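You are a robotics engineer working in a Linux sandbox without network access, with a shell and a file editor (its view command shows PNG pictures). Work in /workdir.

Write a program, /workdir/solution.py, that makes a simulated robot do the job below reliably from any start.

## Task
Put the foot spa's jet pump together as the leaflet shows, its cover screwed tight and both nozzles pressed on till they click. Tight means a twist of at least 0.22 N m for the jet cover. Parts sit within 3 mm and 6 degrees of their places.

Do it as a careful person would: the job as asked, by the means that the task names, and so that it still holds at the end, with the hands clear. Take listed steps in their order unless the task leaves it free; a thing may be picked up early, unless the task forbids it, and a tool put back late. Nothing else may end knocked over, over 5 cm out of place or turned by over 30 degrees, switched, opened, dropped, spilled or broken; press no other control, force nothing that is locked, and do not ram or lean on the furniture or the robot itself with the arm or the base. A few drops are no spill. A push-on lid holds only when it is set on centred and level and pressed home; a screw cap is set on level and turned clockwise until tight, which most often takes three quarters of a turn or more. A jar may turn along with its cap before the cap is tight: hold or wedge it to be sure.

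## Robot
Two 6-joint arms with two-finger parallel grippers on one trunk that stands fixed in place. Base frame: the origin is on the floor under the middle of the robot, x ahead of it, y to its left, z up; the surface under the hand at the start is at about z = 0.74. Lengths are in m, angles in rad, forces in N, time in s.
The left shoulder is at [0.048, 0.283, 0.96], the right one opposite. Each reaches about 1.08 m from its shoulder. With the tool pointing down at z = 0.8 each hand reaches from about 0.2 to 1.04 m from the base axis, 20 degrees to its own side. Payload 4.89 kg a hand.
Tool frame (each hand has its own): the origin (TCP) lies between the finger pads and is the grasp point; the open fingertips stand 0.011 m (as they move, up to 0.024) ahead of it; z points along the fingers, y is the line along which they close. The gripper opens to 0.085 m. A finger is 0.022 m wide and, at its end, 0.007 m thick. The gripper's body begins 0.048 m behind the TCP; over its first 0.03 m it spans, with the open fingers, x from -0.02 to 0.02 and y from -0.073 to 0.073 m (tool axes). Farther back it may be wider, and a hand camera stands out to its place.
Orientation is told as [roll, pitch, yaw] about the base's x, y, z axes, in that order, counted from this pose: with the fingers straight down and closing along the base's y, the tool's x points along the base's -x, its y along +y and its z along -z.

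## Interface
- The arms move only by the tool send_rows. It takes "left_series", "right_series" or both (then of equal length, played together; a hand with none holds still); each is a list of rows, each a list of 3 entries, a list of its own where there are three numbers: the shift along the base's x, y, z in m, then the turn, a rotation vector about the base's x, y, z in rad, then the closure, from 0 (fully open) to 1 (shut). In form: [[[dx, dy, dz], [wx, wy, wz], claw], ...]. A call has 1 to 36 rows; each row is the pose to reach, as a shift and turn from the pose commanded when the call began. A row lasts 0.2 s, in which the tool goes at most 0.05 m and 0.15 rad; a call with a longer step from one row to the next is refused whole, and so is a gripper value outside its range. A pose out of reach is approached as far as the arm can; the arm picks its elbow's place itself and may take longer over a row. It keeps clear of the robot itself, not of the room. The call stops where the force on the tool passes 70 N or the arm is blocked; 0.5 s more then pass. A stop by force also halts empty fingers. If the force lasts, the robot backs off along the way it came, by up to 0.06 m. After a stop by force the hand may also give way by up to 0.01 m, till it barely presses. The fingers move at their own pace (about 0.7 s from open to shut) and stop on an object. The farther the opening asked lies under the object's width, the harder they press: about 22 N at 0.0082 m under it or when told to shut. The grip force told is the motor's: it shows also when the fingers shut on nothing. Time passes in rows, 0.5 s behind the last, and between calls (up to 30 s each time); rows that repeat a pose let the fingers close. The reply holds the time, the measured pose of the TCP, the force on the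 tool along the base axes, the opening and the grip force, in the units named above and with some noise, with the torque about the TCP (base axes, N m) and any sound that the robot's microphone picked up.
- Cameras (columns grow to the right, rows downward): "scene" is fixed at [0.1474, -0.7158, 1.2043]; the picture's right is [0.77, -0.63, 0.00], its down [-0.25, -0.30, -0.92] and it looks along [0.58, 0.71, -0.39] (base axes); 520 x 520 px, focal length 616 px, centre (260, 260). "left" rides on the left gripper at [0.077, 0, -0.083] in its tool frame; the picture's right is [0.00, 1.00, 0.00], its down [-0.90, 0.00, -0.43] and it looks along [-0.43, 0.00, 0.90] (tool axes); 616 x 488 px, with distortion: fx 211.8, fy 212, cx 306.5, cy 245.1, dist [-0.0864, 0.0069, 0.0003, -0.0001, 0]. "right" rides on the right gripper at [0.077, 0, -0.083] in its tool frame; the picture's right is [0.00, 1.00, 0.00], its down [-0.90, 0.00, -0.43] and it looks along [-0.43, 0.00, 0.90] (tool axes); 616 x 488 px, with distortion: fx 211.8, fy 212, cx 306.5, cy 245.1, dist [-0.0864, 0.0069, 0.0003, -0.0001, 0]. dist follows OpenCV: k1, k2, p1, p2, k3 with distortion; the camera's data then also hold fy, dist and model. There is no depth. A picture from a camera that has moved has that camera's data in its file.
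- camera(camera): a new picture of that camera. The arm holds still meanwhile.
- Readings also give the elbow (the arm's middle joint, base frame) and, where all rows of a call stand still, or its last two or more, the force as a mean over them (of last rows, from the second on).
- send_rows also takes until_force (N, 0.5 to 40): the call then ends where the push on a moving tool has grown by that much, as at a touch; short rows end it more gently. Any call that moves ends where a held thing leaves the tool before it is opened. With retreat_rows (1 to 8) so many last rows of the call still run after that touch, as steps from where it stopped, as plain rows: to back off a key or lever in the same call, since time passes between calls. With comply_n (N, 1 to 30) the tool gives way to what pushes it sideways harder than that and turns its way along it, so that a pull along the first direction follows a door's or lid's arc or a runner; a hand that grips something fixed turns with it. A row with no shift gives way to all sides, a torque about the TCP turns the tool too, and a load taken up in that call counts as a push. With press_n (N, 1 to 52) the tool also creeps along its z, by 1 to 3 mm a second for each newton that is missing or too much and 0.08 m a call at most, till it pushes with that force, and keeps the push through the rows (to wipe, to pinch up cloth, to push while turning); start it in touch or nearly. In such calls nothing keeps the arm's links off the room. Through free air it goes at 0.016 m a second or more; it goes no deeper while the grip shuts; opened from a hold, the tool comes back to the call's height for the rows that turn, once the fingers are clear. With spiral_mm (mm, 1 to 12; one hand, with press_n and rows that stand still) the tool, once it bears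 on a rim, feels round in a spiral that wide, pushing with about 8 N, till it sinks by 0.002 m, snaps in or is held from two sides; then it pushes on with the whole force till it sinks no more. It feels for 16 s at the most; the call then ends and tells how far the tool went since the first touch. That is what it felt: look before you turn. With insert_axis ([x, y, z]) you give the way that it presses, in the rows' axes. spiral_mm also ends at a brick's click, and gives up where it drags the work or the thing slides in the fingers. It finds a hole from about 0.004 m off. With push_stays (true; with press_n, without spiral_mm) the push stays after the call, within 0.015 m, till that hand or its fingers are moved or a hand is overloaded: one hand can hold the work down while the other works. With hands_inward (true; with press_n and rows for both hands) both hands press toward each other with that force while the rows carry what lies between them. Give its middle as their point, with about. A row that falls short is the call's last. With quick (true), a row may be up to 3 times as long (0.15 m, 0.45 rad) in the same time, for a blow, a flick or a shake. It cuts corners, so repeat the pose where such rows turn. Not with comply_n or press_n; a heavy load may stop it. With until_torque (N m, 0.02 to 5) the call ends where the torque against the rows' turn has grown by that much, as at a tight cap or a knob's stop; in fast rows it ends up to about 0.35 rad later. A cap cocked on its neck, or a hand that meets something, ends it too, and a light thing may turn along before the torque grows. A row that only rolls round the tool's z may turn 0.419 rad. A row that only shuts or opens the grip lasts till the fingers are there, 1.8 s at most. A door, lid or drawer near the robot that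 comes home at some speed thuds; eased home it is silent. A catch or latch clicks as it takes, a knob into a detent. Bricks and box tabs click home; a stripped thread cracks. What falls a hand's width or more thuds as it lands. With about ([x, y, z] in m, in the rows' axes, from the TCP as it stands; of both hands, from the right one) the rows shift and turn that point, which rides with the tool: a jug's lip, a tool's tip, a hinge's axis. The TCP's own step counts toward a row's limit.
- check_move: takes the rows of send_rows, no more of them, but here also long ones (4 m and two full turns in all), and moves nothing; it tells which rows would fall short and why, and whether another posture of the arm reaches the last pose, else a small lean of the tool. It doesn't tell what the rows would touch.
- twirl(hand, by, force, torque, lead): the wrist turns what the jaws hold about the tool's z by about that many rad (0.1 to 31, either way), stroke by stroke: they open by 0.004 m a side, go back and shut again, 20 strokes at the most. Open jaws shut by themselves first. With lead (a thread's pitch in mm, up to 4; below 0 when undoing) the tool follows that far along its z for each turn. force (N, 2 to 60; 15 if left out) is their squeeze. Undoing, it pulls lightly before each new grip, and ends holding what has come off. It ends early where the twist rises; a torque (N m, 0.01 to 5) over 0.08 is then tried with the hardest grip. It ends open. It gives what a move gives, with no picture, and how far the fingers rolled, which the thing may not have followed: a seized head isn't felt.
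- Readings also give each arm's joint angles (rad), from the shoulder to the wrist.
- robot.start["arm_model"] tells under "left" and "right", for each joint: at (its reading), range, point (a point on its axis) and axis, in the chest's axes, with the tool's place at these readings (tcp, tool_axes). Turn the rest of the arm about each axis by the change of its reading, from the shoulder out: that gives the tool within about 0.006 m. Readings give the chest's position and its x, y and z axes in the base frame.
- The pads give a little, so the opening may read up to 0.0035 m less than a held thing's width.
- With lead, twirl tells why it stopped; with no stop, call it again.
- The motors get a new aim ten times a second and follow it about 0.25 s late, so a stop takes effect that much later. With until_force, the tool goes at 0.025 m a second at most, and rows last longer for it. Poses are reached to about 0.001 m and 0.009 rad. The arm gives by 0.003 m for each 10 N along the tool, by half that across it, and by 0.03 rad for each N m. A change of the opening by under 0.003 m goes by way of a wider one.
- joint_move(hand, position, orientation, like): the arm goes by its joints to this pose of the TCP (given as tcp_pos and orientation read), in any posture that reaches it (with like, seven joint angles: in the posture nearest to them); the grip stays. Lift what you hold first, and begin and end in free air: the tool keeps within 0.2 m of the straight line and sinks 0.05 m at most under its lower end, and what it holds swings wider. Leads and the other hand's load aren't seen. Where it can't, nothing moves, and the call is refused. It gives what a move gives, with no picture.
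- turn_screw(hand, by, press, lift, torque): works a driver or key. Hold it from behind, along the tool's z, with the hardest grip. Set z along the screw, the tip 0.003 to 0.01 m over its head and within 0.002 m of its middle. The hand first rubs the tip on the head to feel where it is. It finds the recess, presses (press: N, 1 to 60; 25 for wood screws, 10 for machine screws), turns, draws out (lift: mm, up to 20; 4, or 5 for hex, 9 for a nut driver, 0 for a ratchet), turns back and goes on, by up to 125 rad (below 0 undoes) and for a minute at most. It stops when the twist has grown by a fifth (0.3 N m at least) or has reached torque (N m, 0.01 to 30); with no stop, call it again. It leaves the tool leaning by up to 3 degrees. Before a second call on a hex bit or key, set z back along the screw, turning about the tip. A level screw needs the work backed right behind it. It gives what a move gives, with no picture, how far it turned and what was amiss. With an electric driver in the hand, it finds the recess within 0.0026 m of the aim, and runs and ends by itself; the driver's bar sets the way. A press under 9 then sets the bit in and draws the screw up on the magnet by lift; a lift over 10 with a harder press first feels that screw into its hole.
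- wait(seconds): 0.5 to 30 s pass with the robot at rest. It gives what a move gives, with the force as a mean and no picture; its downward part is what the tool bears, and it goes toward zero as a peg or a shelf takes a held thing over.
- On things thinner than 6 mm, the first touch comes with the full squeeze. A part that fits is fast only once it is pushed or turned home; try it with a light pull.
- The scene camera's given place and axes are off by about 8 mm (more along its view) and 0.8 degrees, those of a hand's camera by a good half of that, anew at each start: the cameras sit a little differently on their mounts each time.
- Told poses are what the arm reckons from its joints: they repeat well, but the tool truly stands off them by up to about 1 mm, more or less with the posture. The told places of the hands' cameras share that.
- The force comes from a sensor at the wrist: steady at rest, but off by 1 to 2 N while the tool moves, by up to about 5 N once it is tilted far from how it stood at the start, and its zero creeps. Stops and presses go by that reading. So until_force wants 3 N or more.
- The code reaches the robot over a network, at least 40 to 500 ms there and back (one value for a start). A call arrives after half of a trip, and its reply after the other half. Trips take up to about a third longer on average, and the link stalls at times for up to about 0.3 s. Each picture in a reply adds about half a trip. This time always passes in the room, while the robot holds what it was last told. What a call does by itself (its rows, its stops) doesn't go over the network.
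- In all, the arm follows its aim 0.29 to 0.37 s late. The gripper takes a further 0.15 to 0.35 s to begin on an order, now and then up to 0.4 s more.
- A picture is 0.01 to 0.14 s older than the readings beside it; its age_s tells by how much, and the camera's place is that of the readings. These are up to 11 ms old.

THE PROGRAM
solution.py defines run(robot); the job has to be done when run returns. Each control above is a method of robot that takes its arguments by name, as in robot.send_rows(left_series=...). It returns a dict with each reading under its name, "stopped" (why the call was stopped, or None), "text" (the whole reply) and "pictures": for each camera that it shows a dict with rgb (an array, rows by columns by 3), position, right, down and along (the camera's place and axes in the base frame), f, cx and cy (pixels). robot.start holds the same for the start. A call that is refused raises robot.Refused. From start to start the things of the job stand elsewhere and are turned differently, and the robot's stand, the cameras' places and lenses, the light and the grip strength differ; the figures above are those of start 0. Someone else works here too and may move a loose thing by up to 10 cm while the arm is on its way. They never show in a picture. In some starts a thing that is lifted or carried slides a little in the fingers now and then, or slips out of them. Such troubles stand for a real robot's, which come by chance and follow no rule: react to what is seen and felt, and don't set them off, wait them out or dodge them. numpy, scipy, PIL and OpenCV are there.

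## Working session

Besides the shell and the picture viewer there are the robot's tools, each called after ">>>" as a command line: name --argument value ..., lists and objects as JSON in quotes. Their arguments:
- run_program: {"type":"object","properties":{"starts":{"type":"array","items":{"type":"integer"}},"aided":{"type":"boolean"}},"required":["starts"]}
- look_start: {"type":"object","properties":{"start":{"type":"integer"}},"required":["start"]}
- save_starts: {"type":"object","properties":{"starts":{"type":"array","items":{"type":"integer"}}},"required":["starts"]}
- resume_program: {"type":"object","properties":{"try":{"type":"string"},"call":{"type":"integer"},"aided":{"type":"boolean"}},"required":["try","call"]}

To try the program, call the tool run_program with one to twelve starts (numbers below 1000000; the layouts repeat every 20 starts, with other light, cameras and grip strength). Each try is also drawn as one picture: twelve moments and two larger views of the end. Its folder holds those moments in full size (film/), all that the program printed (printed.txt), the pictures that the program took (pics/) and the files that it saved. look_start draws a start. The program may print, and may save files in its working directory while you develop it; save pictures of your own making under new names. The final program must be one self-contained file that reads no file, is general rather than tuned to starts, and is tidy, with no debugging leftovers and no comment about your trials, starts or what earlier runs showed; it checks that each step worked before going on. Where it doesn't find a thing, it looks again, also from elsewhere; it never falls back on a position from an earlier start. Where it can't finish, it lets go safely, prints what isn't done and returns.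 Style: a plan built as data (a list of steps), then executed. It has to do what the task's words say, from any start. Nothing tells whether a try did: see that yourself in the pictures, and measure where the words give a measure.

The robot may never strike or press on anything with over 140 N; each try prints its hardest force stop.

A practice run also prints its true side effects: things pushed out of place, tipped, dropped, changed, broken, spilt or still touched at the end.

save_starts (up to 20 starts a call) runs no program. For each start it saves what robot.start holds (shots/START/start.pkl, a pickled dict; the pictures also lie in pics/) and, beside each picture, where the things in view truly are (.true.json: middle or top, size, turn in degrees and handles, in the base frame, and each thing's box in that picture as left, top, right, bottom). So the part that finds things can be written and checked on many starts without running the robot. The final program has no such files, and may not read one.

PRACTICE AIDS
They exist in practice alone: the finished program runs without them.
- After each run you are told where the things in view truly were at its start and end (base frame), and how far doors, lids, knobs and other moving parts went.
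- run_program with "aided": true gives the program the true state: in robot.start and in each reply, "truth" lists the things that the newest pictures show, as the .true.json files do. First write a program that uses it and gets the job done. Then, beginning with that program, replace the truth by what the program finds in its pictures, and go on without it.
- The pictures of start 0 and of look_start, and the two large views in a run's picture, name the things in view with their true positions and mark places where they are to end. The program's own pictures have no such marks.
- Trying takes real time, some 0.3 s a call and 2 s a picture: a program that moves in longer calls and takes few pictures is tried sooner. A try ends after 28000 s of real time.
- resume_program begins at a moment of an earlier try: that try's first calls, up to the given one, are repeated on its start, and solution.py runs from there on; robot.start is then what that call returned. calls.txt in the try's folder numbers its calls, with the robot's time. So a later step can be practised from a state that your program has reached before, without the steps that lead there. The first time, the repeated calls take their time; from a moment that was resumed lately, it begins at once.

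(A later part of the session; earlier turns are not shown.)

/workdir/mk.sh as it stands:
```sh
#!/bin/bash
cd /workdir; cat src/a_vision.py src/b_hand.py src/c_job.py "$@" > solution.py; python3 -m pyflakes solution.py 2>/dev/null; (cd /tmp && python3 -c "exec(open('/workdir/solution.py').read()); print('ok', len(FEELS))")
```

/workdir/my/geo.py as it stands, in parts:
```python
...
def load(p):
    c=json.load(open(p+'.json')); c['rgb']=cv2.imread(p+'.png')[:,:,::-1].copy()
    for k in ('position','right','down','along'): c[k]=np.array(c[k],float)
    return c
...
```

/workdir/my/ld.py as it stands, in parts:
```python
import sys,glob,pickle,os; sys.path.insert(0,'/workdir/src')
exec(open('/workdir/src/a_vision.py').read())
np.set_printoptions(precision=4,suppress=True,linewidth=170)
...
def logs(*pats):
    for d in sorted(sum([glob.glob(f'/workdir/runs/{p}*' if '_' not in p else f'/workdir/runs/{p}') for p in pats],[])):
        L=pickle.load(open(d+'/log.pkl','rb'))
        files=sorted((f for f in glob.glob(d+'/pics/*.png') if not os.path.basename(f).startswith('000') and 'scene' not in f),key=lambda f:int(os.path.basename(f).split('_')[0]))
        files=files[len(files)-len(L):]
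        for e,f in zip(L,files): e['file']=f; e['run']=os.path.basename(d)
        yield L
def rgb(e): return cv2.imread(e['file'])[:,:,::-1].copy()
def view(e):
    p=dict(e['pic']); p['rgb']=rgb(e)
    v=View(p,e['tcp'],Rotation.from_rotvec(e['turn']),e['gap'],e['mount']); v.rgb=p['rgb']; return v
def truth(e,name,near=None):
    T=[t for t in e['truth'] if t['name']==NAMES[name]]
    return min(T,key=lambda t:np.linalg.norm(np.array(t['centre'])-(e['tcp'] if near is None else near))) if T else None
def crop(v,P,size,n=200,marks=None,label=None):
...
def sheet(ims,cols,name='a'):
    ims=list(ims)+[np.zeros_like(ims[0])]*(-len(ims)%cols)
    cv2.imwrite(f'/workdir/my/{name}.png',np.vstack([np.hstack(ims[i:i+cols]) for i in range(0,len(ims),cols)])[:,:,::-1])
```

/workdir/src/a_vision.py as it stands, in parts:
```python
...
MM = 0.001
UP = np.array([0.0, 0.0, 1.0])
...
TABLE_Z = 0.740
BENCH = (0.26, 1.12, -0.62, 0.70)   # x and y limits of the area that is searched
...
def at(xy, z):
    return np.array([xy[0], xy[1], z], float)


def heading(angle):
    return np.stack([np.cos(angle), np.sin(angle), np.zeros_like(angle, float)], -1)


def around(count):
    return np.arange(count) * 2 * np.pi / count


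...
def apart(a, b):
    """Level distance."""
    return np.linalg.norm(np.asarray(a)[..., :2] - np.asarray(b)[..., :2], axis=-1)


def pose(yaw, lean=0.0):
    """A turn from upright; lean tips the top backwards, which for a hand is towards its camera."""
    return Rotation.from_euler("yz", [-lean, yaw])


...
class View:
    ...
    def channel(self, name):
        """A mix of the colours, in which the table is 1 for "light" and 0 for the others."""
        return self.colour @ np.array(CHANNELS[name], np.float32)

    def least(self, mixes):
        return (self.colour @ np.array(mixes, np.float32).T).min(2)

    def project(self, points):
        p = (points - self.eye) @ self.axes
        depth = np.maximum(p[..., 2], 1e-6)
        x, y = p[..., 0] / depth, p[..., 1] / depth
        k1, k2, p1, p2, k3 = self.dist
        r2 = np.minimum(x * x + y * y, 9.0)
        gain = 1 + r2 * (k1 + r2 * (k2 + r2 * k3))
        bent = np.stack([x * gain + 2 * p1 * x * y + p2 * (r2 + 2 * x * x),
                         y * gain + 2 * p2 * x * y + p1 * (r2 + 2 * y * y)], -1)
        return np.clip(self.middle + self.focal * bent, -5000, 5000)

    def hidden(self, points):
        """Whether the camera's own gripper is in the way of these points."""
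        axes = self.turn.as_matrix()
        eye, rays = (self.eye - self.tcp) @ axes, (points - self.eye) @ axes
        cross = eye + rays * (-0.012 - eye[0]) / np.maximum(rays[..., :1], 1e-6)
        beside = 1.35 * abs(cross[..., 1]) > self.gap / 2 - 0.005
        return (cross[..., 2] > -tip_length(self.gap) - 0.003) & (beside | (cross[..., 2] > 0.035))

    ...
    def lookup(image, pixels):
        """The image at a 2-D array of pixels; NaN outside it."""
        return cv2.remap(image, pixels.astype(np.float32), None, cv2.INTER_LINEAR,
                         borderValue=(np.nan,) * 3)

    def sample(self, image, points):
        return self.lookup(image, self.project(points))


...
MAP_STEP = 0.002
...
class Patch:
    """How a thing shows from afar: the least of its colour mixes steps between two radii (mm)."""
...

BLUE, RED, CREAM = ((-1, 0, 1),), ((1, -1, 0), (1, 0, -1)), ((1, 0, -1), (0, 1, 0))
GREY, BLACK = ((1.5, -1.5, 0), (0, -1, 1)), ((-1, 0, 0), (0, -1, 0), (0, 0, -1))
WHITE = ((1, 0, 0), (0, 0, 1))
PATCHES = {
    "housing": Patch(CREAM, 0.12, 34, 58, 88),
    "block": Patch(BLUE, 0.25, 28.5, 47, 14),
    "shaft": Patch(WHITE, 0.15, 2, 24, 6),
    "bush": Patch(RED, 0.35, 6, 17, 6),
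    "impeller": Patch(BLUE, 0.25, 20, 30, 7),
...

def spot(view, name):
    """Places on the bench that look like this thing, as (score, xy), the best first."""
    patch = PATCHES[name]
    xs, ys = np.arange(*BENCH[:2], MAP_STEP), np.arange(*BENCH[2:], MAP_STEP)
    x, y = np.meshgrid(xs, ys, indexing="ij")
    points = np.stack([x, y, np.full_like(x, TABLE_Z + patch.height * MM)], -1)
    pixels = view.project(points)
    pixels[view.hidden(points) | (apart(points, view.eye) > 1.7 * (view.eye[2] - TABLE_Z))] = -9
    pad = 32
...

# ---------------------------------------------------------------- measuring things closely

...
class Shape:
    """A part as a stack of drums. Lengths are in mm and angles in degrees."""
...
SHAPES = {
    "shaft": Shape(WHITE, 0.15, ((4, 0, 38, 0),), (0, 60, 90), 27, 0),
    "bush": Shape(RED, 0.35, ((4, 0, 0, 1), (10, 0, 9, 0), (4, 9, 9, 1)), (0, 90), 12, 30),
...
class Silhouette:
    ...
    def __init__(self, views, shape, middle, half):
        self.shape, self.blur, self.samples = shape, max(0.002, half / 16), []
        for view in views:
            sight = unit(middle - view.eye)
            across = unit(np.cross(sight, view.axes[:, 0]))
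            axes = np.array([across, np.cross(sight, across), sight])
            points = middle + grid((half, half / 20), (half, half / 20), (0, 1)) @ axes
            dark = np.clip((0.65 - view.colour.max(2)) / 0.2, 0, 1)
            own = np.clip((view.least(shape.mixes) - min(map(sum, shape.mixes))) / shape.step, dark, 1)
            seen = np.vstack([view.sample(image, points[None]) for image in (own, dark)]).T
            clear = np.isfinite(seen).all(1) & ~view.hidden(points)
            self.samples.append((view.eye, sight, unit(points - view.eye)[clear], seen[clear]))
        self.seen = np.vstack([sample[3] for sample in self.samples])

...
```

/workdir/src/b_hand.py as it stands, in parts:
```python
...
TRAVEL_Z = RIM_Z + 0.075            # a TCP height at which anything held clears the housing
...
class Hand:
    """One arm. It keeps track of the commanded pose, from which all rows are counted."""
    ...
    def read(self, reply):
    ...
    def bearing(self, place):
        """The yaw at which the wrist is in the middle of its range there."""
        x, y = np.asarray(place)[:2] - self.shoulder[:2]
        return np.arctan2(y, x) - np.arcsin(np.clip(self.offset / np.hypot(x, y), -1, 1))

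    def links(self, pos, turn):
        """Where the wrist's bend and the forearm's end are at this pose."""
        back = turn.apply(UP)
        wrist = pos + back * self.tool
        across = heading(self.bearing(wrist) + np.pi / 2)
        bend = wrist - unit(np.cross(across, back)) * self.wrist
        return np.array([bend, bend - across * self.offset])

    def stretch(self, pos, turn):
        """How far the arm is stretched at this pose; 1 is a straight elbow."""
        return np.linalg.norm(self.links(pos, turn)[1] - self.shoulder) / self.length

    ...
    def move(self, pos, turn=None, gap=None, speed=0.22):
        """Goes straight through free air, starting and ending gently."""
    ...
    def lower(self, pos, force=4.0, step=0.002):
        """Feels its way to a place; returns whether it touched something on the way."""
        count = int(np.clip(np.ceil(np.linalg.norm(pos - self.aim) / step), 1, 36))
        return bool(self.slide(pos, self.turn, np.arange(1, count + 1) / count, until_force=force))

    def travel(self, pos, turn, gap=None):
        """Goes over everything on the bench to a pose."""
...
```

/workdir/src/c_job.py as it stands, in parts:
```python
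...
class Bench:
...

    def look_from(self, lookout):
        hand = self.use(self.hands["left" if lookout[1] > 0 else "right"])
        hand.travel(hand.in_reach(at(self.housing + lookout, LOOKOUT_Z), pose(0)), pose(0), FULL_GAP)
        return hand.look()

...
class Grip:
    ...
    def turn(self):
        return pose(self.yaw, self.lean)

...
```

```bash
cd /workdir && awk '/==== slide the thrust/{p=1} p' runs/015_start1/notes.txt | grep -v "set_gap\|measure\|tighten" | cut -c1-250
```

```text
212 ==== slide the thrust bush onto the shaft
212 best_grip (. . ()) -> (left -0.9817 0 0) 
214 best_grip (. (left) ()) -> (left -0.9817 0 0) 
219 lower (left [0.6068 0.3807 0.7664]) -> False ([0.6067 0.381 0.7661] [-0.4 0.3 -0.1] None)
221 take (. bush (bush [0.606 0.38] 0.9572)) -> left 
229 LANDED bush ((0.472 0.457 0.744) 127 0)
235 lower (left [0.6573 0.0599 0.8381] 6) -> False ([0.6574 0.0597 0.8375] [-0.4 0.4 -0.1] None)
237 feel_foot (. bush 0 0.809) -> None 
240 best_grip (. . ()) -> (left 2.16 0 0) 
251 resting_pose ((. . .) bush [0.472 0.458]) -> ([0.4717 0.4568 0.7408] -1.649 0.0059 0.9226) ((0.472 0.457 0.744) 127 0)
251 best_grip (. (left) ()) -> (left 2.553 0 0) 
257 lower (left [0.4715 0.457 0.7664]) -> False ([0.4713 0.4567 0.7664] [0 0.7 -0.5] None)
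259 take (. bush (bush [0.476 0.458] 0.85)) -> left 
264 lower (left [0.6574 0.0599 0.8315]) -> True ([0.657 0.0598 0.8352] [-0.2 -0.1 0.5] (foot 0.8087))
270 lower (left [0.6573 0.0599 0.8381] 6) -> True ([0.6572 0.0596 0.8414] [-0.1 0.1 -0.1] None)
272 feel_foot (. bush 0 0.809) -> 0.8083 
272 ==== slide the impeller onto the shaft
272 best_grip (. . ()) -> (left 2.16 0 0) 
275 best_grip (. (left) ()) -> (left 2.16 0 0) 
280 lower (left [0.7842 0.2503 0.7795]) -> False ([0.7841 0.2501 0.7796] [-0.1 0.2 -0.4] None)
282 take (. impeller (impeller [0.78 0.254] 0.7976)) -> left 
286 lower (left [0.4499 0.4299 0.7747]) -> True ([0.4498 0.43 0.7802] [-0.2 0.2 -0.3] (foot 0.7405))
290   >> (left hand out of reach, approached as far as the arm can: row 1 (row 1: the arm would meet the robot's body; short by 0.017 m and 0.0 rad))
296 lower (left [0.6573 0.0599 0.8601] 6) -> False ([0.6572 0.0597 0.8599] [-0.4 0.3 -0.8] None)
298 feel_foot (. impeller 0 0.818) -> None 
301 best_grip (. . ()) -> (left -1.767 0 0) 
312 resting_pose ((. . .) impeller [0.45 0.43]) -> ([0.4504 0.4301 0.7421] 0.0393 0.0037 0.9276) ((0.45 0.43 0.751) 150 0)
312 best_grip (. (left) ()) -> (left -1.767 0 0) 
319 lower (left [0.4503 0.4305 0.7795]) -> False ([0.4511 0.4302 0.7799] [-0.3 0.9 -0.5] None)
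321 take (. impeller (impeller [0.458 0.424] 0.7195)) -> left 
325 lower (left [0.6575 0.0599 0.8539]) -> True ([0.6574 0.0593 0.8578] [-0.1 0.2 0.1] (foot 0.8179))
331 lower (left [0.6573 0.0599 0.8601] 6) -> True ([0.6573 0.0595 0.8635] [-0.8 0.6 0.5] None)
333 feel_foot (. impeller 0 0.818) -> 0.8174 
333 ==== lay the hair screen on its ledge
333 best_grip (. . ()) -> (right -1.964 0 0) 
336 best_grip (. (right) ()) -> (right -1.964 0 0) 
341 lower (right [0.6601 -0.1351 0.7701]) -> False ([0.6599 -0.1341 0.7692] [1.1 0.8 0.5] None)
343 take (. screen (screen [0.658 -0.134] 0.9239)) -> right 
347 lower (right [0.4492 -0.4297 0.7642]) -> True ([0.4494 -0.4286 0.7692] [1.2 0 -0.1] (foot 0.74))
351   >> (right hand out of reach, approached as far as the arm can: row 1 (row 1: the arm would meet the robot's body; short by 0.016 m and 0.0 rad))
357 lower (right [0.658 0.0592 0.878] 6) -> False ([0.6583 0.0592 0.8776] [1 0.8 0.4] None)
359 feel_foot (. screen 0 0.841) -> None 
365 best_grip (. . ()) -> (right -0.3927 0 0) 
374 resting_pose ((. . .) screen [0.45 -0.43]) -> ([0.4504 -0.4294 0.7417] -2.292 0.0684 0.6998) ((0.45 -0.428 0.749) -52 0)
374 best_grip (. (right) ()) -> (right -0.3927 0 0) 
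380 lower (right [0.4494 -0.4289 0.7701]) -> False ([0.449 -0.4292 0.7702] [1.2 0.1 0.5] None)
382 take (. screen (screen [0.448 -0.426] 0.9916)) -> right 
386 lower (right [0.6577 0.0591 0.8673]) -> True ([0.6579 0.0587 0.8717] [1.3 0.7 1] (foot 0.8414))
392 lower (right [0.658 0.0592 0.878] 6) -> True ([0.658 0.0588 0.8827] [1.2 0.5 1.2] None)
394 feel_foot (. screen 0 0.841) -> 0.8417 
394 ==== set the jet cover on
394 best_grip (. . ()) -> (right -0 0 0) 
396 spout_yaw (. [0.6952 -0.3058 0.74]) -> 3.001 
396 best_grip (. (right) ()) -> (right -0 0 0) 
401 lower (right [0.6954 -0.3054 0.7792]) -> False ([0.6959 -0.306 0.7788] [1.2 0.6 0.4] None)
403 take (. cover (cover [0.696 -0.306] 0.9426)) -> right 
407 lower (right [0.658 0.0598 0.879]) -> True ([0.658 0.0597 0.8829] [1.9 1.1 0.5] (foot 0.8439))
413 lower (right [0.658 0.0592 0.8911] 6) -> True ([0.6583 0.059 0.8954] [0.8 0.3 1.5] None)
415 feel_foot (. cover 0 0.844) -> 0.8443 
415 ==== screw the jet cover tight
419 lower (right [0.658 0.0592 0.8861] 6) -> True ([0.658 0.0586 0.8957] [1 0.5 1.4] None)
421 feel_foot (. cover 0 0.839) -> 0.8446 
423 spout_yaw (. [0.658 0.0592 0.8446]) -> 1.4 
426 lower (right [0.658 0.0592 0.8838]) -> False ([0.6583 0.0591 0.8835] [1.6 1 1] None)
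432 spout_yaw (. [0.658 0.0592 0.8429]) -> 1.4 
435 lower (right [0.658 0.0592 0.8821]) -> False ([0.658 0.0589 0.882] [1.1 1 0.7] None)
441 spout_yaw (. [0.658 0.0592 0.8412]) -> 1.402 
444 lower (right [0.658 0.0592 0.8804]) -> False ([0.6581 0.0589 0.88] [0.9 0.8 0.9] None)
457 spout_yaw (. [0.658 0.0592 0.839]) -> 1.523 
461 lower (right [0.658 0.0592 0.8861] 6) -> True ([0.6577 0.0593 0.891] [1.3 0.4 1.5] None)
463 feel_foot (. cover 0 0.839) -> 0.8399 
463 ==== press the first nozzle on
463 best_grip (. . ()) -> (right 0.1963 0 0) 
465 best_grip (. (right) ()) -> (right 0.1963 0 0) 
470 lower (right [0.7495 -0.096 0.7746]) -> False ([0.7493 -0.0961 0.7746] [1.9 0.8 0.8] None)
472 take (. nozzle (nozzle [0.75 -0.098] 0.9685)) -> right 
480 LANDED nozzle ((0.463 -0.45 0.749) -134 90)
486 lower (right [0.6597 0.0952 0.8891] 6) -> False ([0.6588 0.0951 0.8888] [1.9 1.4 0.4] None)
488 feel_foot (. nozzle 1 0.851) -> None 
488 best_grip (. . ()) -> (right 1.178 0 0) 
498 resting_pose ((. . .) nozzle [0.53 -0.256]) -> ([0.53 -0.2557 0.7399] -1.639 0.0186 0.6683) ((0.529 -0.254 0.749) -89 0)
498 best_grip (. (right) ()) -> (right 1.178 0 0) 
504 lower (right [0.5295 -0.2552 0.7746]) -> False ([0.5293 -0.2557 0.7747] [1.4 0.7 0.8] None)
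506 take (. nozzle (nozzle [0.534 -0.254] 0.9322)) -> right 
510 lower (right [0.6597 0.0945 0.8867]) -> True ([0.659 0.0942 0.8922] [1.6 0.4 1.5] (foot 0.8575))
511   >> (heard: snap)
511 lower (right [0.6597 0.0945 0.8722] 16 0.001) -> True ([0.6594 0.0943 0.8859] [1.7 0.5 1.9] (foot 0.8512))
517 lower (right [0.6597 0.0952 0.8891] 6) -> True ([0.66 0.095 0.894] [1.5 1.1 1.5] None)
518 lower (right [0.6597 0.0952 0.874] 22 0.001) -> True ([0.66 0.095 0.894] [1.9 0.8 1.7] None)
520 feel_foot (. nozzle 1 0.851) -> 0.8519 
520 ==== press the second nozzle on
520 best_grip (. . ()) -> (right 0.7854 0 0) 
522 best_grip (. (right) ()) -> (right 0.7854 0 0) 
528 take (. nozzle (nozzle [0.466 -0.438] 0.8762)) -> None 
528 best_grip (. . ()) -> (right -1.571 0 0) 
530 best_grip (. (right) ()) -> (right -1.571 0 0) 
536 take (. nozzle (nozzle [0.462 -0.446] 0.8538)) -> None 
538 best_grip (. . ()) -> (right 1.178 0 0) 
540 take (. nozzle (nozzle [0.474 -0.42] 0.8335)) -> None 
560 best_grip (. . ()) -> (right -2.749 0 0) 
563 best_grip (. (right) ()) -> (right -2.749 0 0) 
569 take (. nozzle (nozzle [0.614 -0.592] 0.5592)) -> None 
569 best_grip (. . ()) -> (right -0.9817 0 0) 
571 best_grip (. (right) ()) -> (right -0.3927 0 0) 
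577 take (. nozzle (nozzle [0.476 -0.46] 0.7649)) -> None 
577 best_grip (. . ()) -> (right 0.7854 0 0) 
579 take (. nozzle (nozzle [0.724 -0.596] 0.5939)) -> None 
579 best_grip (. . ()) -> (right -1.964 0 0) 
582 best_grip (. (right) ()) -> (right -1.964 0 0) 
588 take (. nozzle (nozzle [0.456 -0.6] 0.5883)) -> None 
588 best_grip (. . ()) -> (right 1.767 0 0) 
591 take (. nozzle (nozzle [0.686 -0.596] 0.6053)) -> None 
591 best_grip (. . ()) -> (right -2.553 0 0) 
594 take (. nozzle (nozzle [0.908 -0.598] 0.5935)) -> None 
594 best_grip (. . ()) -> (right -0.1963 0.6 0) 
596 best_grip (. (right) ()) -> (right -0.1963 0.6 0) 
602 take (. nozzle (nozzle [1.074 -0.598] 0.5929)) -> None 
602 best_grip (. . ()) -> (right -0 0.6 0) 
604 take (. nozzle (nozzle [1.076 -0.6] 0.7431)) -> None 
604 best_grip (. . ()) -> (right -0.1963 0.6 0) 
606 best_grip (. (right) ()) -> (right -0.1963 0.6 0) 
610 !! take (. nozzle (nozzle [1.09 -0.476] 0.5808)) the right arm did not get where it was sent (None)
613 !! feel_foot (. nozzle -1 0.851) the right arm did not get where it was sent (None)
615 best_grip (. . ()) -> (right -2.553 0 0) 
625 resting_pose ((. . .) nozzle [0.464 -0.446]) -> ([0.4707 -0.457 0.7482] -0.7028 1.508 0.6243) ((0.463 -0.45 0.749) -134 90)
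625 best_grip (. (right) ()) -> (right -0.7028 0 1.508) 
629 lower (right [0.4608 -0.4486 0.7681]) -> False ([0.461 -0.4481 0.7677] [1.6 0.5 0.5] None)
631 take (. nozzle (nozzle [0.462 -0.448] 0.6938)) -> right 
631 set_down_pose (.) -> (-1.303 [0.0153 0 0.0196]) 
636 lower (right [0.4653 -0.3109 0.7656]) -> True ([0.4653 -0.3108 0.7691] [0.2 0.8 -1.7] (foot 0.7514))
639 set_aside (. right) -> None 
639 best_grip (. . ()) -> (right -2.356 0 0) 
648 resting_pose ((. . .) nozzle [0.45 -0.31]) -> ([0.4341 -0.3263 0.758] -1.982 3.111 0.0272) ((0.489 -0.312 0.749) -108 180)
648 take (. nozzle (nozzle [0.45 -0.31] 1)) -> None 
648 best_grip (. . ()) -> (right 0 0 0) 
658 resting_pose ((. . .) nozzle [0.49 -0.314]) -> ([0.49 -0.3141 0.7581] -2.121 3.106 0.6969) ((0.489 -0.312 0.749) -108 180)
658 best_grip (. (right) ()) -> (right 0.1963 0.6 3.142) 
662 lower (right [0.4795 -0.3162 0.7673]) -> False ([0.4791 -0.3157 0.7672] [1.7 1.4 2.2] None)
664 take (. nozzle (nozzle [0.49 -0.314] 0.9385)) -> right 
664 set_down_pose (.) -> (-1.266 [0.0119 0 0.0165]) 
669 lower (right [0.4919 -0.3107 0.7625]) -> True ([0.4922 -0.3102 0.7656] [0.6 0.1 -1.3] (foot 0.7577))
672 set_aside (. right) -> None 
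672 best_grip (. . ()) -> (right -0 0 0) 
681 resting_pose ((. . .) nozzle [0.48 -0.31]) -> ([0.4523 -0.3107 0.7382] 0.0245 0.0589 0.5102) ((0.449 -0.31 0.749) -109 180)
681 best_grip (. (right) ()) -> (right -0 0 0) 
688 take (. nozzle (nozzle [0.48 -0.31] 1)) -> None 
688 best_grip (. . ()) -> (right 1.178 0 0) 
698 resting_pose ((. . .) nozzle [0.45 -0.312]) -> ([0.4496 -0.3113 0.758] -2.085 3.074 0.6766) ((0.449 -0.31 0.749) -109 180)
698 best_grip (. (right) ()) -> (right 0.589 0.6 3.142) 
701   >> (right hand out of reach, approached as far as the arm can: row 3 (row 3: the arm would meet the robot's body; short by 0.029 m and 0.0 rad))
701 !! take (. nozzle (nozzle [0.45 -0.312] 0.8844)) the right arm does not reach that far
707 lower (right [0.6562 0.0232 0.8891] 6) -> False ([0.6569 0.0229 0.8897] [1.7 0.3 0.2] None)
709 feel_foot (. nozzle -1 0.851) -> None 
711 best_grip (. . ()) -> (right -1.571 0 0) 
720 resting_pose ((. . .) nozzle [0.46 -0.286]) -> ([0.4493 -0.3108 0.758] -2.334 3.078 0.6341) ((0.449 -0.31 0.749) -109 180)
720 best_grip (. (right) ()) -> (right 0.3927 0.78 3.142) 
722   >> (right hand out of reach, approached as far as the arm can: row 13 (row 13: the arm would meet the robot's body; short by 0.002 m and 0.105 rad))
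722 !! take (. nozzle (nozzle [0.46 -0.286] 0.9489)) the right arm does not reach that far
728 lower (right [0.6562 0.0232 0.8891] 6) -> False ([0.6564 0.0226 0.889] [1.8 0.1 0.6] None)
730 feel_foot (. nozzle -1 0.851) -> None 
730 best_grip (. . ()) -> (right 2.16 0 0) 
740 resting_pose ((. . .) nozzle [0.448 -0.312]) -> ([0.4493 -0.3113 0.7576] -2.216 3.083 0.6523) ((0.449 -0.31 0.749) -109 180)
740 best_grip (. (right) ()) -> (right 0.589 0.6 3.142) 
743   >> (right hand out of reach, approached as far as the arm can: row 3 (row 3: the arm would meet the robot's body; short by 0.029 m and 0.0 rad))
743 !! take (. nozzle (nozzle [0.448 -0.312] 0.9)) the right arm does not reach that far
749 lower (right [0.6562 0.0232 0.8891] 6) -> False ([0.6568 0.0236 0.8895] [1.6 1.3 0.6] None)
751 feel_foot (. nozzle -1 0.851) -> None 
753 best_grip (. . ()) -> (right -2.16 0 0) 
762 resting_pose ((. . .) nozzle [0.46 -0.288]) -> ([0.4492 -0.3109 0.758] -2.626 3.083 0.6222) ((0.449 -0.31 0.749) -109 180)
762 best_grip (. (right) ()) -> (right 0.3927 0.78 3.142) 
764   >> (right hand out of reach, approached as far as the arm can: row 13 (row 13: the arm would meet the robot's body; short by 0.002 m and 0.105 rad))
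764 !! take (. nozzle (nozzle [0.46 -0.288] 0.9501)) the right arm does not reach that far
770 lower (right [0.6562 0.0232 0.8891] 6) -> False ([0.6563 0.0228 0.8891] [1.2 0.8 0.2] None)
772 feel_foot (. nozzle -1 0.851) -> None 
775 cpu 69.2 t 1546
```

```bash
cd /workdir && cat > my/t1.py <<'E'
exec(open('/workdir/my/ld.py').read())
ims=[]
for L in logs('015'):
    ex=[e for e in L if e['tag']==('examine','shaft')]
    for i in range(0,len(ex),3):
        for e in ex[i:i+3]:
            v=view(e); ims.append(crop(v,at(e['tcp'],0.75),0.12,110,label=e['run'][-2:]+' %d'%e['n']))
print(len(ims)); sheet(ims[:96],12)
E
python3 my/t1.py
```

```text
192
```

View /workdir/my/a.png

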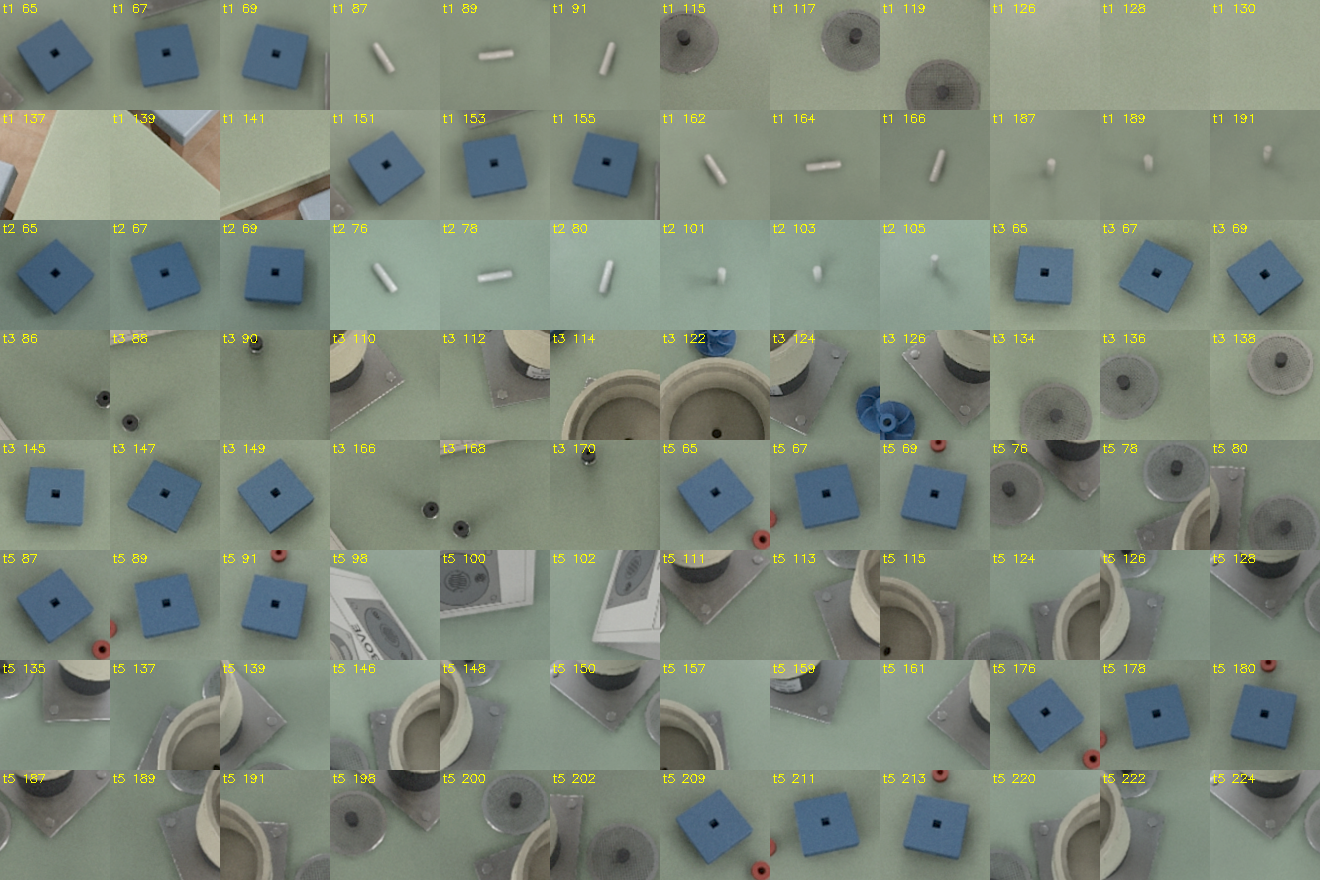

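```bash
cd /workdir && cat > src/x_hull.py <<'E'

def run(robot):
    import pickle
    h = Hand(robot, 'right'); rng = np.random.default_rng(0); out = []
    h.move(np.array([.5, -.45, .95]), pose(0), 0.02)
    for i in range(260):
        p = np.array([rng.uniform(.28, .6), rng.uniform(-.6, .15), rng.choice([.78, .92])])
        t = pose(h.bearing(p) + rng.uniform(-2.6, 2.6), rng.choice([0, .3, .6, .78, -.5, -.9, -1.1, -1.3]))
        r = robot.check_move(right_series=[[(p - h.aim).tolist(), (t * h.turn.inv()).as_rotvec().tolist(), h.claw]])
        out.append((p, t.as_euler('yzx'), t.as_rotvec(), h.stretch(p, t), h.links(p, t), r['text']))
    pickle.dump(out, open('chk.pkl', 'wb'))
    for side, yaw, leans in (('out', 0, (-0.9, -1.05, -1.15, -1.25, -1.35, -1.45, -1.55)), ('in', 0, (0.7, 0.8, 0.9, 1.0)),
                             ('sideR', -1.57, (-1.0, -1.15, -1.3)), ('sideL', 1.57, (-1.0, -1.15, -1.3))):
        xy = {'out': (.45, -.45), 'in': (.65, -.45), 'sideR': (.55, -.33), 'sideL': (.5, -.58)}[side]
        b = h.bearing(xy) + yaw
        h.travel(at(xy, TRAVEL_Z), pose(b))
        for lean in leans:
            try:
                h.move(at(xy, .83), pose(b, lean)); t = h.lower(at(xy, .745), 4, .003)
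                print(side, lean, t, round(h.pos[2] - TABLE_Z, 4), 'links', np.round(h.links(h.pos, h.turn)[:, 2] - TABLE_Z, 3), np.round(h.reply['right_joint angles'], 2))
                h.move(at(xy, .83))
            except Trouble as e: print(side, lean, e, h.reply['text'][:150])
        h.move(at(xy, TRAVEL_Z), pose(b))
E
./mk.sh src/x_hull.py
```

```text
ok 23
```

>>> run_program --starts '[3]' --aided true

```text
start 3: the program ran to its end; ended at 209 s after 321 calls; force stops 0; side effects: none; picture: runs/016_start3/film.png
truly, at the start (base frame, m): ceramic shaft middle [0.58, 0.239, 0.765], turned -124.0 degrees; thrust bush middle [0.602, 0.019, 0.744], turned 91.0 degrees; impeller middle [0.712, -0.014, 0.751], turned 170.0 degrees; hair screen middle [0.806, 0.277, 0.748], turned 132.0 degrees; jet cover middle [0.669, -0.122, 0.754], turned 73.0 degrees; jet nozzle middle [0.835, 0.105, 0.749], turned 56.0 degrees; jet nozzle middle [0.766, -0.122, 0.749], turned 73.0 degrees; drying block middle [0.58, 0.239, 0.749], turned -124.0 degrees
truly, at the end (base frame, m): thrust bush middle [0.602, 0.019, 0.744], turned 91.0 degrees; impeller middle [0.712, -0.014, 0.751], turned 170.0 degrees; hair screen middle [0.806, 0.277, 0.748], turned 132.0 degrees; jet cover middle [0.669, -0.122, 0.754], turned 73.0 degrees; jet nozzle middle [0.835, 0.105, 0.749], turned 56.0 degrees; jet nozzle middle [0.766, -0.122, 0.749], turned 73.0 degrees; drying block middle [0.58, 0.239, 0.749], turned -124.0 degrees; pleated filter middle [0.652, -0.895, 0.751], turned -90.0 degrees; fan duct middle [0.782, -0.885, 0.781], turned -90.0 degrees
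out -0.9 True 0.0234 links [0.252 0.252] [-0.42  0.64  0.    1.84  1.57  1.57  0.  ]
out -1.05 True 0.0213 links [0.229 0.229] [-0.43  0.74  0.    1.74  1.42  1.57 -0.  ]
out -1.15 True 0.0198 links [0.21 0.21] [-0.42  0.8   0.    1.67  1.32  1.57  0.  ]
out -1.25 True 0.0238 links [0.195 0.195] [-0.42  0.85  0.    1.61  1.22  1.57 -0.  ]
out -1.35 True 0.0331 links [0.184 0.184] [-0.43  0.89  0.    1.56  1.1   1.57  0.  ]
out -1.45 True 0.042 links [0.171 0.171] [-0.43  0.94  0.    1.5   1.    1.57  0.  ]
out -1.55 True 0.0513 links [0.156 0.156] [-0.43  0.99  0.    1.45  0.88  1.57  0.  ]
in 0.7 True 0.0254 links [0.146 0.146] [-0.28  0.74  0.    2.26  3.7   1.57 -0.  ]
in 0.8 True 0.0245 links [0.121 0.121] [-0.28  0.81  0.    2.27  3.88  1.57 -0.  ]
in 0.9 True 0.0233 links [0.095 0.095] [-0.28  0.89  0.    2.27  4.06  1.57 -0.  ]
in 1.0 True 0.0272 links [0.074 0.074] [-0.28  0.96  0.    2.26  4.21  1.57 -0.  ]
sideR -1.0 True 0.022 links [0.207 0.207] [-0.52  0.6   0.    2.17  2.19  0.7   0.87]
sideR -1.15 True 0.0199 links [0.189 0.189] [-0.55  0.66  0.    2.12  1.99  0.61  0.68]
sideR -1.3 True 0.0286 links [0.179 0.179] [-0.57  0.7   0.    2.06  1.73  0.55  0.47]
sideL -1.0 True 0.0221 links [0.205 0.205] [-0.24  0.69  0.    1.94  2.08  2.45 -0.9 ]
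sideL -1.15 True 0.0197 links [0.187 0.187] [-0.21  0.76  0.    1.87  1.88  2.55 -0.72]
sideL -1.3 True 0.0283 links [0.178 0.178] [-0.18  0.81  0.    1.79  1.6   2.62 -0.51]
```

```bash
cd /workdir && cat > my/t2.py <<'E'
exec(open('/workdir/my/ld.py').read())
import re,collections
O=pickle.load(open('runs/016_start3/chk.pkl','rb'))
C=collections.Counter(re.sub(r'-?[\d.]+','#',o[5])[:260] for o in O)
for k,v in C.items(): print(v,k)
O.sort(key=lambda o:o[3])
for o in O:
    t=Rotation.from_rotvec(o[2]); z=t.apply(UP); e=t.as_euler('xyz')
    if 'short' in o[5] and 'no row' not in o[5].lower(): print(o[0].round(2),'yaw %.2f lean %.2f'%(e[2],-e[1]),'str %.2f'%o[3],o[4][1].round(2),re.findall(r'row 1: (.*?) rad',o[5])[:1])
print([round(o[3],2) for o in O if 'short by' not in o[5]][:30])
E
python3 my/t2.py | cut -c1-260 | tail -n 75
```

```text
237 every row is in reach
6 right hand would fall short: row # (row #: the arm would meet the other arm; short by # m and # rad; no clear posture reaches the last pose from here; it does with the tool turned by [#, #, #] rad about the base axes)
1 right hand would fall short: row # (row #: joint # at its end (# is at the shoulder); short by # m and # rad; no clear posture reaches the last pose from here)
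11 right hand would fall short: row # (row #: the arm would meet the robot's body; short by # m and # rad; no clear posture reaches the last pose from here; it does with the tool turned by [#, #, #] rad about the base axes)
1 right hand would fall short: row # (row #: joint # at its end (# is at the shoulder); short by # m and # rad; another posture of the arm reaches the last pose)
4 right hand would fall short: row # (row #: the arm would meet the robot's body; short by # m and # rad; another posture of the arm reaches the last pose)
[ 0.29 -0.45  0.78] yaw -2.51 lean -1.30 str 0.11 [ 0.01 -0.49  0.94] ["the arm would meet the robot's body; short by 0.041 m and 0.401"]
[ 0.32 -0.13  0.78] yaw 1.09 lean 0.78 str 0.13 [ 0.15 -0.42  0.91] ["the arm would meet the robot's body; short by 0.154 m and 0.489"]
[ 0.38 -0.32  0.92] yaw -0.24 lean 0.78 str 0.14 [ 0.15 -0.41  1.02] ["the arm would meet the robot's body; short by 0.036 m and 0.175"]
[ 0.39 -0.6   0.92] yaw -0.30 lean 0.78 str 0.14 [ 0.08 -0.49  1.05] ["the arm would meet the robot's body; short by 0.03 m and 0.14"]
[ 0.3  -0.31  0.78] yaw -0.73 lean 0.30 str 0.14 [ 0.17 -0.41  0.99] ["the arm would meet the robot's body; short by 0.058 m and 0.157"]
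[ 0.3  -0.59  0.78] yaw -1.60 lean 0.60 str 0.15 [ 0.15 -0.5   0.94] ["the arm would meet the robot's body; short by 0.073 m and 0.419"]
[ 0.43 -0.28  0.92] yaw 0.47 lean 0.78 str 0.16 [ 0.16 -0.45  1.04] ["the arm would meet the robot's body; short by 0.017 m and 0.087"]
[ 0.45 -0.27  0.92] yaw -2.49 lean -0.90 str 0.16 [ 0.17 -0.47  1.02] ["the arm would meet the robot's body; short by 0.009 m and 0.122"]
[ 0.3  -0.59  0.78] yaw -2.68 lean -0.50 str 0.17 [ 0.06 -0.54  1.02] ["the arm would meet the robot's body; short by 0.02 m and 0.192"]
[ 0.29 -0.46  0.92] yaw 0.41 lean 0.30 str 0.24 [ 0.06 -0.43  1.15] ["the arm would meet the robot's body; short by 0.019 m and 0.052"]
[ 0.53 -0.36  0.78] yaw -2.75 lean -1.10 str 0.27 [ 0.2  -0.51  0.82] ["the arm would meet the robot's body; short by 0.018 m and 0.244"]
[ 0.32 -0.07  0.78] yaw 3.12 lean -1.10 str 0.36 [ 0.19 -0.2   0.82] ["the arm would meet the robot's body; short by 0.053 m and 0.367"]
[0.3  0.03 0.78] yaw -0.10 lean 0.78 str 0.44 [ 0.21 -0.1   0.92] ["the arm would meet the robot's body; short by 0.015 m and 0.017"]
[0.28 0.05 0.78] yaw -3.04 lean -1.30 str 0.51 [ 0.16 -0.07  0.76] ["the arm would meet the robot's body; short by 0.317 m and 1.71"]
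[0.34 0.01 0.92] yaw -3.02 lean 0.78 str 0.71 [ 0.52 -0.13  1.16] ['joint 6 at its end (1 is at the shoulder); short by 0.063 m and 0.401']
[0.33 0.13 0.78] yaw 2.57 lean -1.30 str 0.73 [0.24 0.15 0.91] ["the arm would meet the robot's body; short by 0.009 m and 0.035"]
[0.48 0.07 0.92] yaw -1.17 lean 0.30 str 0.74 [ 0.47 -0.03  1.16] ['the arm would meet the other arm; short by 0.018 m and 0.035']
[ 0.54 -0.09  0.92] yaw 1.71 lean -1.10 str 0.79 [ 0.54 -0.02  1.1 ] ['the arm would meet the other arm; short by 0.048 m and 0.262']
[0.54 0.08 0.92] yaw 1.81 lean -0.50 str 0.84 [0.54 0.03 1.16] ['the arm would meet the other arm; short by 0.123 m and 0.419']
[0.56 0.06 0.92] yaw 1.64 lean -0.50 str 0.86 [0.57 0.01 1.16] ['the arm would meet the other arm; short by 0.098 m and 0.314']
[0.57 0.12 0.78] yaw 0.71 lean -0.50 str 0.93 [0.67 0.04 1.04] ['the arm would meet the other arm; short by 0.036 m and 0.052']
[0.49 0.12 0.92] yaw 1.99 lean -1.30 str 0.95 [0.49 0.22 1.07] ['the arm would meet the other arm; short by 0.25 m and 0.977']
[0.48 0.15 0.92] yaw 0.54 lean -1.30 str 1.10 [0.74 0.14 1.08] ['joint 3 at its end (1 is at the shoulder); short by 0.076 m and 0.175']
[np.float64(0.19), np.float64(0.19), np.float64(0.21), np.float64(0.21), np.float64(0.22), np.float64(0.23), np.float64(0.23), np.float64(0.23), np.float64(0.24), np.float64(0.25), np.float64(0.25), np.float64(0.26), np.float64(0.26), np.float64(0.27), np.floa
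```

```bash
cd /workdir && cat my/fallen.py; cat > my/t3.py <<'E'
exec(open('/workdir/my/ld.py').read())
for L in logs('013','015'):
    rows=[]
    for e in L:
        t=truth(e,'shaft')
        if t and t['centre'][2]<.75 and t['centre'][2]>.73:
            v=view(e); c=np.array(t['centre'])+[0,0,.002]
            col=v.sample(v.colour,c[None,None])[0,0]
            if np.isfinite(col).all() and not v.hidden(c) and apart(c,v.eye)<.3:
                ring=np.nanmedian(v.sample(v.colour,(c+.026*heading(around(12)))[None])[0],0)
                rows.append((np.linalg.norm(c-v.eye),*col,*ring))
    if rows:
        R=np.array(rows); print(L[0]['run'],len(R))
        for r in R[np.argsort(R[:,0])][[0,len(R)//2,-1]]: print('   ',r.round(2),'grey %.2f %.2f'%(r[1:4]@[.5,-1,.5],r[4:]@[.5,-1,.5]))
E
python3 my/t3.py
```

```text
exec(open('/workdir/my/ld.py').read())
def fallen(*pats, maxd=0.33):
    for L in logs(*pats):
        for e in L:
            for t in e['truth'] or []:
                n=[k for k,v in NAMES.items() if v==t['name']]
                if n and t['tilt']>10 and t['centre'][2]<0.78 and np.linalg.norm(np.array(t['centre'])-e['pic']['position'])<maxd and e['housing'] is not None:
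                    yield e,n[0],t
013_start14 5
    [0.19 1.41 1.23 1.4  0.97 0.97 0.96] grey 0.17 -0.00
    [0.27 1.42 1.24 1.4  0.92 0.92 0.91] grey 0.17 -0.01
    [0.34 1.38 1.21 1.36 0.9  0.9  0.88] grey 0.16 -0.01
013_start9 9
    [0.19 1.45 1.24 1.4  0.94 0.93 0.93] grey 0.18 0.00
    [0.27 1.49 1.28 1.46 0.96 0.95 0.95] grey 0.19 0.00
    [0.37 1.28 1.11 1.25 0.98 0.98 0.99] grey 0.15 0.01
015_start1 17
    [0.23 1.41 1.23 1.38 0.98 0.98 0.98] grey 0.16 0.01
    [0.26 1.6  1.39 1.59 0.99 0.99 0.99] grey 0.20 0.00
    [0.44 0.99 0.9  0.97 0.81 0.8  0.81] grey 0.08 0.01
015_start2 5
    [0.24 1.59 1.36 1.55 1.05 1.05 1.05] grey 0.21 0.01
    [0.24 1.62 1.39 1.58 1.06 1.05 1.06] grey 0.21 0.00
    [0.27 1.63 1.38 1.58 1.03 1.03 1.04] grey 0.22 0.00
015_start3 5
    [0.27 1.62 1.39 1.58 1.02 1.01 1.01] grey 0.21 0.01
    [0.31 1.39 1.23 1.38 1.1  1.07 1.09] grey 0.16 0.02
    [0.32 1.52 1.32 1.5  1.09 1.07 1.09] grey 0.19 0.01
015_start5 1
    [0.27 1.56 1.33 1.52 1.02 1.02 1.03] grey 0.20 0.00
    [0.27 1.56 1.33 1.52 1.02 1.02 1.03] grey 0.20 0.00
    [0.27 1.56 1.33 1.52 1.02 1.02 1.03] grey 0.20 0.00
```

```bash
cd /workdir && python3 - <<'E'
import re
p='src/a_vision.py'; s=open(p).read()
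s=s.replace('''    def least(self, mixes):
        return (self.colour @ np.array(mixes, np.float32).T).min(2)
''','''    def least(self, mixes):
        """The least of several mixes (red, green, blue, constant)."""
        mixes = np.array(mixes, np.float32)
        return (self.colour @ mixes[:, :3].T + mixes[:, 3]).min(2)
''')
s=s.replace('''BLUE, RED, CREAM = ((-1, 0, 1),), ((1, -1, 0), (1, 0, -1)), ((1, 0, -1), (0, 1, 0))
GREY, BLACK = ((1.5, -1.5, 0), (0, -1, 1)), ((-1, 0, 0), (0, -1, 0), (0, 0, -1))
WHITE = ((1, 0, 0), (0, 0, 1))
''','''BLUE = ((-1, 0, 1, 0),)
RED = ((1, -1, 0, 0), (1, 0, -1, 0))
CREAM = ((1, 0, -1, 0), (0, 1, 0, 0))
GREY = ((1.5, -1.5, 0, 0), (0, -1, 1, 0))
BLACK = ((-1, 0, 0, 1), (0, -1, 0, 1), (0, 0, -1, 1))
WHITE = ((1, 0, 0, -0.9), (0, 0, 1, -0.9), (2, -2, 0, 0), (0, -2, 2, 0))
''')
s=s.replace('"shaft": Patch(WHITE, 0.15, 2, 24, 6)','"shaft": Patch(WHITE, 0.2, 2, 24, 6)').replace('"shaft": Shape(WHITE, 0.15,','"shaft": Shape(WHITE, 0.2,')
s=s.replace('''            dark = np.clip((0.65 - view.colour.max(2)) / 0.2, 0, 1)
            own = np.clip((view.least(shape.mixes) - min(map(sum, shape.mixes))) / shape.step, dark, 1)
''','''            dark = np.clip((0.65 - view.colour.max(2)) / 0.2, 0, any(drum[3] for drum in shape.drums))
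            own = np.clip(view.least(shape.mixes) / shape.step, dark, 1)
''')
open(p,'w').write(s)
E
cat > my/t4.py <<'E'
exec(open('/workdir/my/ld.py').read())
from multiprocessing import Pool
def f(L):
    out=[];ims=[]
    for e in L:
        if e['tag'][0] not in('look_from','take') or e['housing'] is None: continue
        v=view(e); t=truth(e,'shaft'); S=spot(v,'shaft'); on=t and .73<t['centre'][2]<.762
        if on and not v.hidden(np.array(t['centre'])) and apart(t['centre'],v.eye)<.4: out.append(('T',e['run'],e['n'],round(max([s for s,xy in S if apart(xy,t['centre'])<.03],default=0),2),round(apart(t['centre'],v.eye),2)))
        for s,xy in S:
            if s>.55 and not (t and apart(xy,t['centre'])<.05): ims.append((s,crop(v,at(xy,.746),.08,100,label='%.2f'%s)))
    return out,ims
R=Pool(8).map(f,list(logs('013','015')))
print([o[3:] for r in R for o in r[0]].__repr__().replace('np.float64',''))
I=sorted((i for r in R for i in r[1]),key=lambda i:-i[0]); print(len(I)); sheet([i[1] for i in I[:120:2]],12)
E
python3 my/t4.py
```

```text
[(0.89, (0.15)), (0, (0.21)), (0, (0.23)), (0, (0.28)), (0, (0.28)), (0.78, (0.26)), (0.84, (0.12)), (0.87, (0.07)), (0.7, (0.28)), (0.79, (0.15)), (0.88, (0.09)), (0.9, (0.08)), (0.93, (0.08)), (0.66, (0.08)), (0, (0.34)), (0, (0.32)), (0, (0.3)), (0, (0.32))]
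793
```

View /workdir/my/a.png

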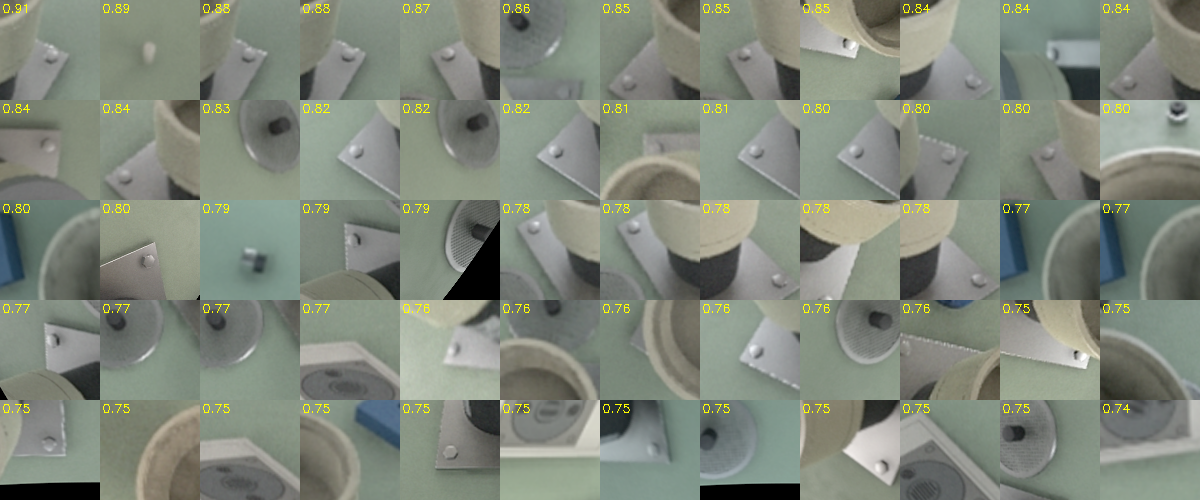

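```bash
cd /workdir && python3 - <<'E'
p='src/a_vision.py'; s=open(p).read()
a=s.index('def spot(view, name):'); b=s.index('# ---------------------------------------------------------------- measuring things closely')
s=s[:a]+'''def shifted(chart, offsets):
    """A chart of the bench, read at each of these offsets (mm)."""
    shifts = np.rint(np.asarray(offsets)[:, :2] * MM / MAP_STEP).astype(int)
    pad, (rows, columns) = abs(shifts).max(), chart.shape
    chart = np.pad(chart, pad, constant_values=np.nan)
    return np.stack([chart[i:i + rows, j:j + columns] for i, j in pad + shifts])


def disc_score(patch, values, table):
    inner, outer = patch.inner * heading(around(24)), patch.outer * heading(around(24))
    steps = np.clip(shifted(values, inner) - shifted(values, outer), 0, 1)
    steps *= 0.4 + 0.6 * shifted(table, outer)
    return cv2.GaussianBlur(np.nan_to_num(steps).mean(0), (0, 0), 1.0)


def bar_score(patch, values):
    inner = np.array([(x * patch.inner, 0, 0) for x in (-1, -0.5, 0, 0.5, 1)])
    outer = np.vstack([inner + (0, 10, 0), inner - (0, 10, 0), (patch.outer, 0, 0), (-patch.outer, 0, 0)])
    values = np.clip(cv2.GaussianBlur(values, (0, 0), 0.7), 0, 1)
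    steps = [shifted(values, turn.apply(inner)).min(0) - shifted(values, turn.apply(outer)).max(0)
             for turn in map(pose, around(16) / 2)]
    return np.nan_to_num(steps).max(0)


def spot(view, name):
    """Places on the bench that look like this thing, as (score, xy), the best first."""
    patch = PATCHES[name]
    x, y = np.meshgrid(np.arange(*BENCH[:2], MAP_STEP), np.arange(*BENCH[2:], MAP_STEP), indexing="ij")
    points = np.stack([x, y, np.full_like(x, TABLE_Z + patch.height * MM)], -1)
    pixels = view.project(points)
    pixels[view.hidden(points) | (apart(points, view.eye) > 1.7 * (view.eye[2] - TABLE_Z))] = -9
    values = view.lookup(view.least(patch.mixes) / patch.step, pixels)
    if name == "shaft":
        score = bar_score(patch, values)
    else:
        score = disc_score(patch, values, view.lookup(view.bare_table(), pixels))
    found = []
    while len(found) < 5 and score.max() > 0.3:
        best = points[np.unravel_index(score.argmax(), score.shape)]
        found.append((float(score.max()), best[:2]))
        score[apart(points, best) < patch.outer * MM] = 0
    return found


'''+s[b:]
s=s.replace('Patch(WHITE, 0.2, 2, 24, 6)','Patch(WHITE, 0.2, 12, 29, 5)')
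s=s.replace('''    def project(self, points):''','''    def bare_table(self):
        """1 where the picture has the table's tint, 0 where it has not."""
        light = self.channel("light")
        tint = np.maximum(abs(self.channel("grey")), abs(self.channel("blue")) / 2) / (light + 0.02)
        return np.clip((0.15 - tint) / 0.06, 0, 1) * (light > 0.4)

    def project(self, points):''')
open(p,'w').write(s)
E
sed -i 's/if s>.55/if s>.4/' my/t4.py; python3 my/t4.py
cat > my/t5.py <<'E'
exec(open('/workdir/my/ld.py').read())
ims=[]
for L in logs('015_start1','015_start2'):
    H=L[-1]['housing']; x,y=np.meshgrid(np.arange(.6,-.6,-.003),np.arange(.9,-.9,-.003),indexing='ij'); P=np.stack([x+H[0],y+H[1],x*0+.74],-1)
    acc=np.zeros(P.shape); best=np.full(x.shape,9.)
    for e in L:
        if e['tag'][0]=='look_from':
            v=view(e); im=v.sample(v.rgb.astype(np.float32),P); d=apart(P,v.eye); ok=np.isfinite(im).all(2)&~v.hidden(P)&(d<best); acc[ok]=im[ok]; best[ok]=d[ok]
    im=acc.astype(np.uint8); im[::50,::2]=255; im[::2,::50]=255; ims.append(im); print(H)
sheet(ims,2,'b')
a,b=cv2.imread('my/a.png'),cv2.imread('my/b.png'); cv2.imwrite('my/a.png',np.vstack([a[:300],b[:,:1200]]))
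E
python3 my/t5.py
```

```text
[(1.0, (0.15)), (0, (0.21)), (0, (0.23)), (0, (0.28)), (0, (0.28)), (0.99, (0.26)), (1.0, (0.12)), (0.93, (0.07)), (1.0, (0.28)), (1.0, (0.15)), (0.98, (0.09)), (0.97, (0.08)), (0, (0.08)), (0, (0.08)), (0, (0.34)), (0, (0.32)), (0, (0.3)), (0, (0.32))]
194
[0.658  0.0592]
[0.7572 0.0595]
```

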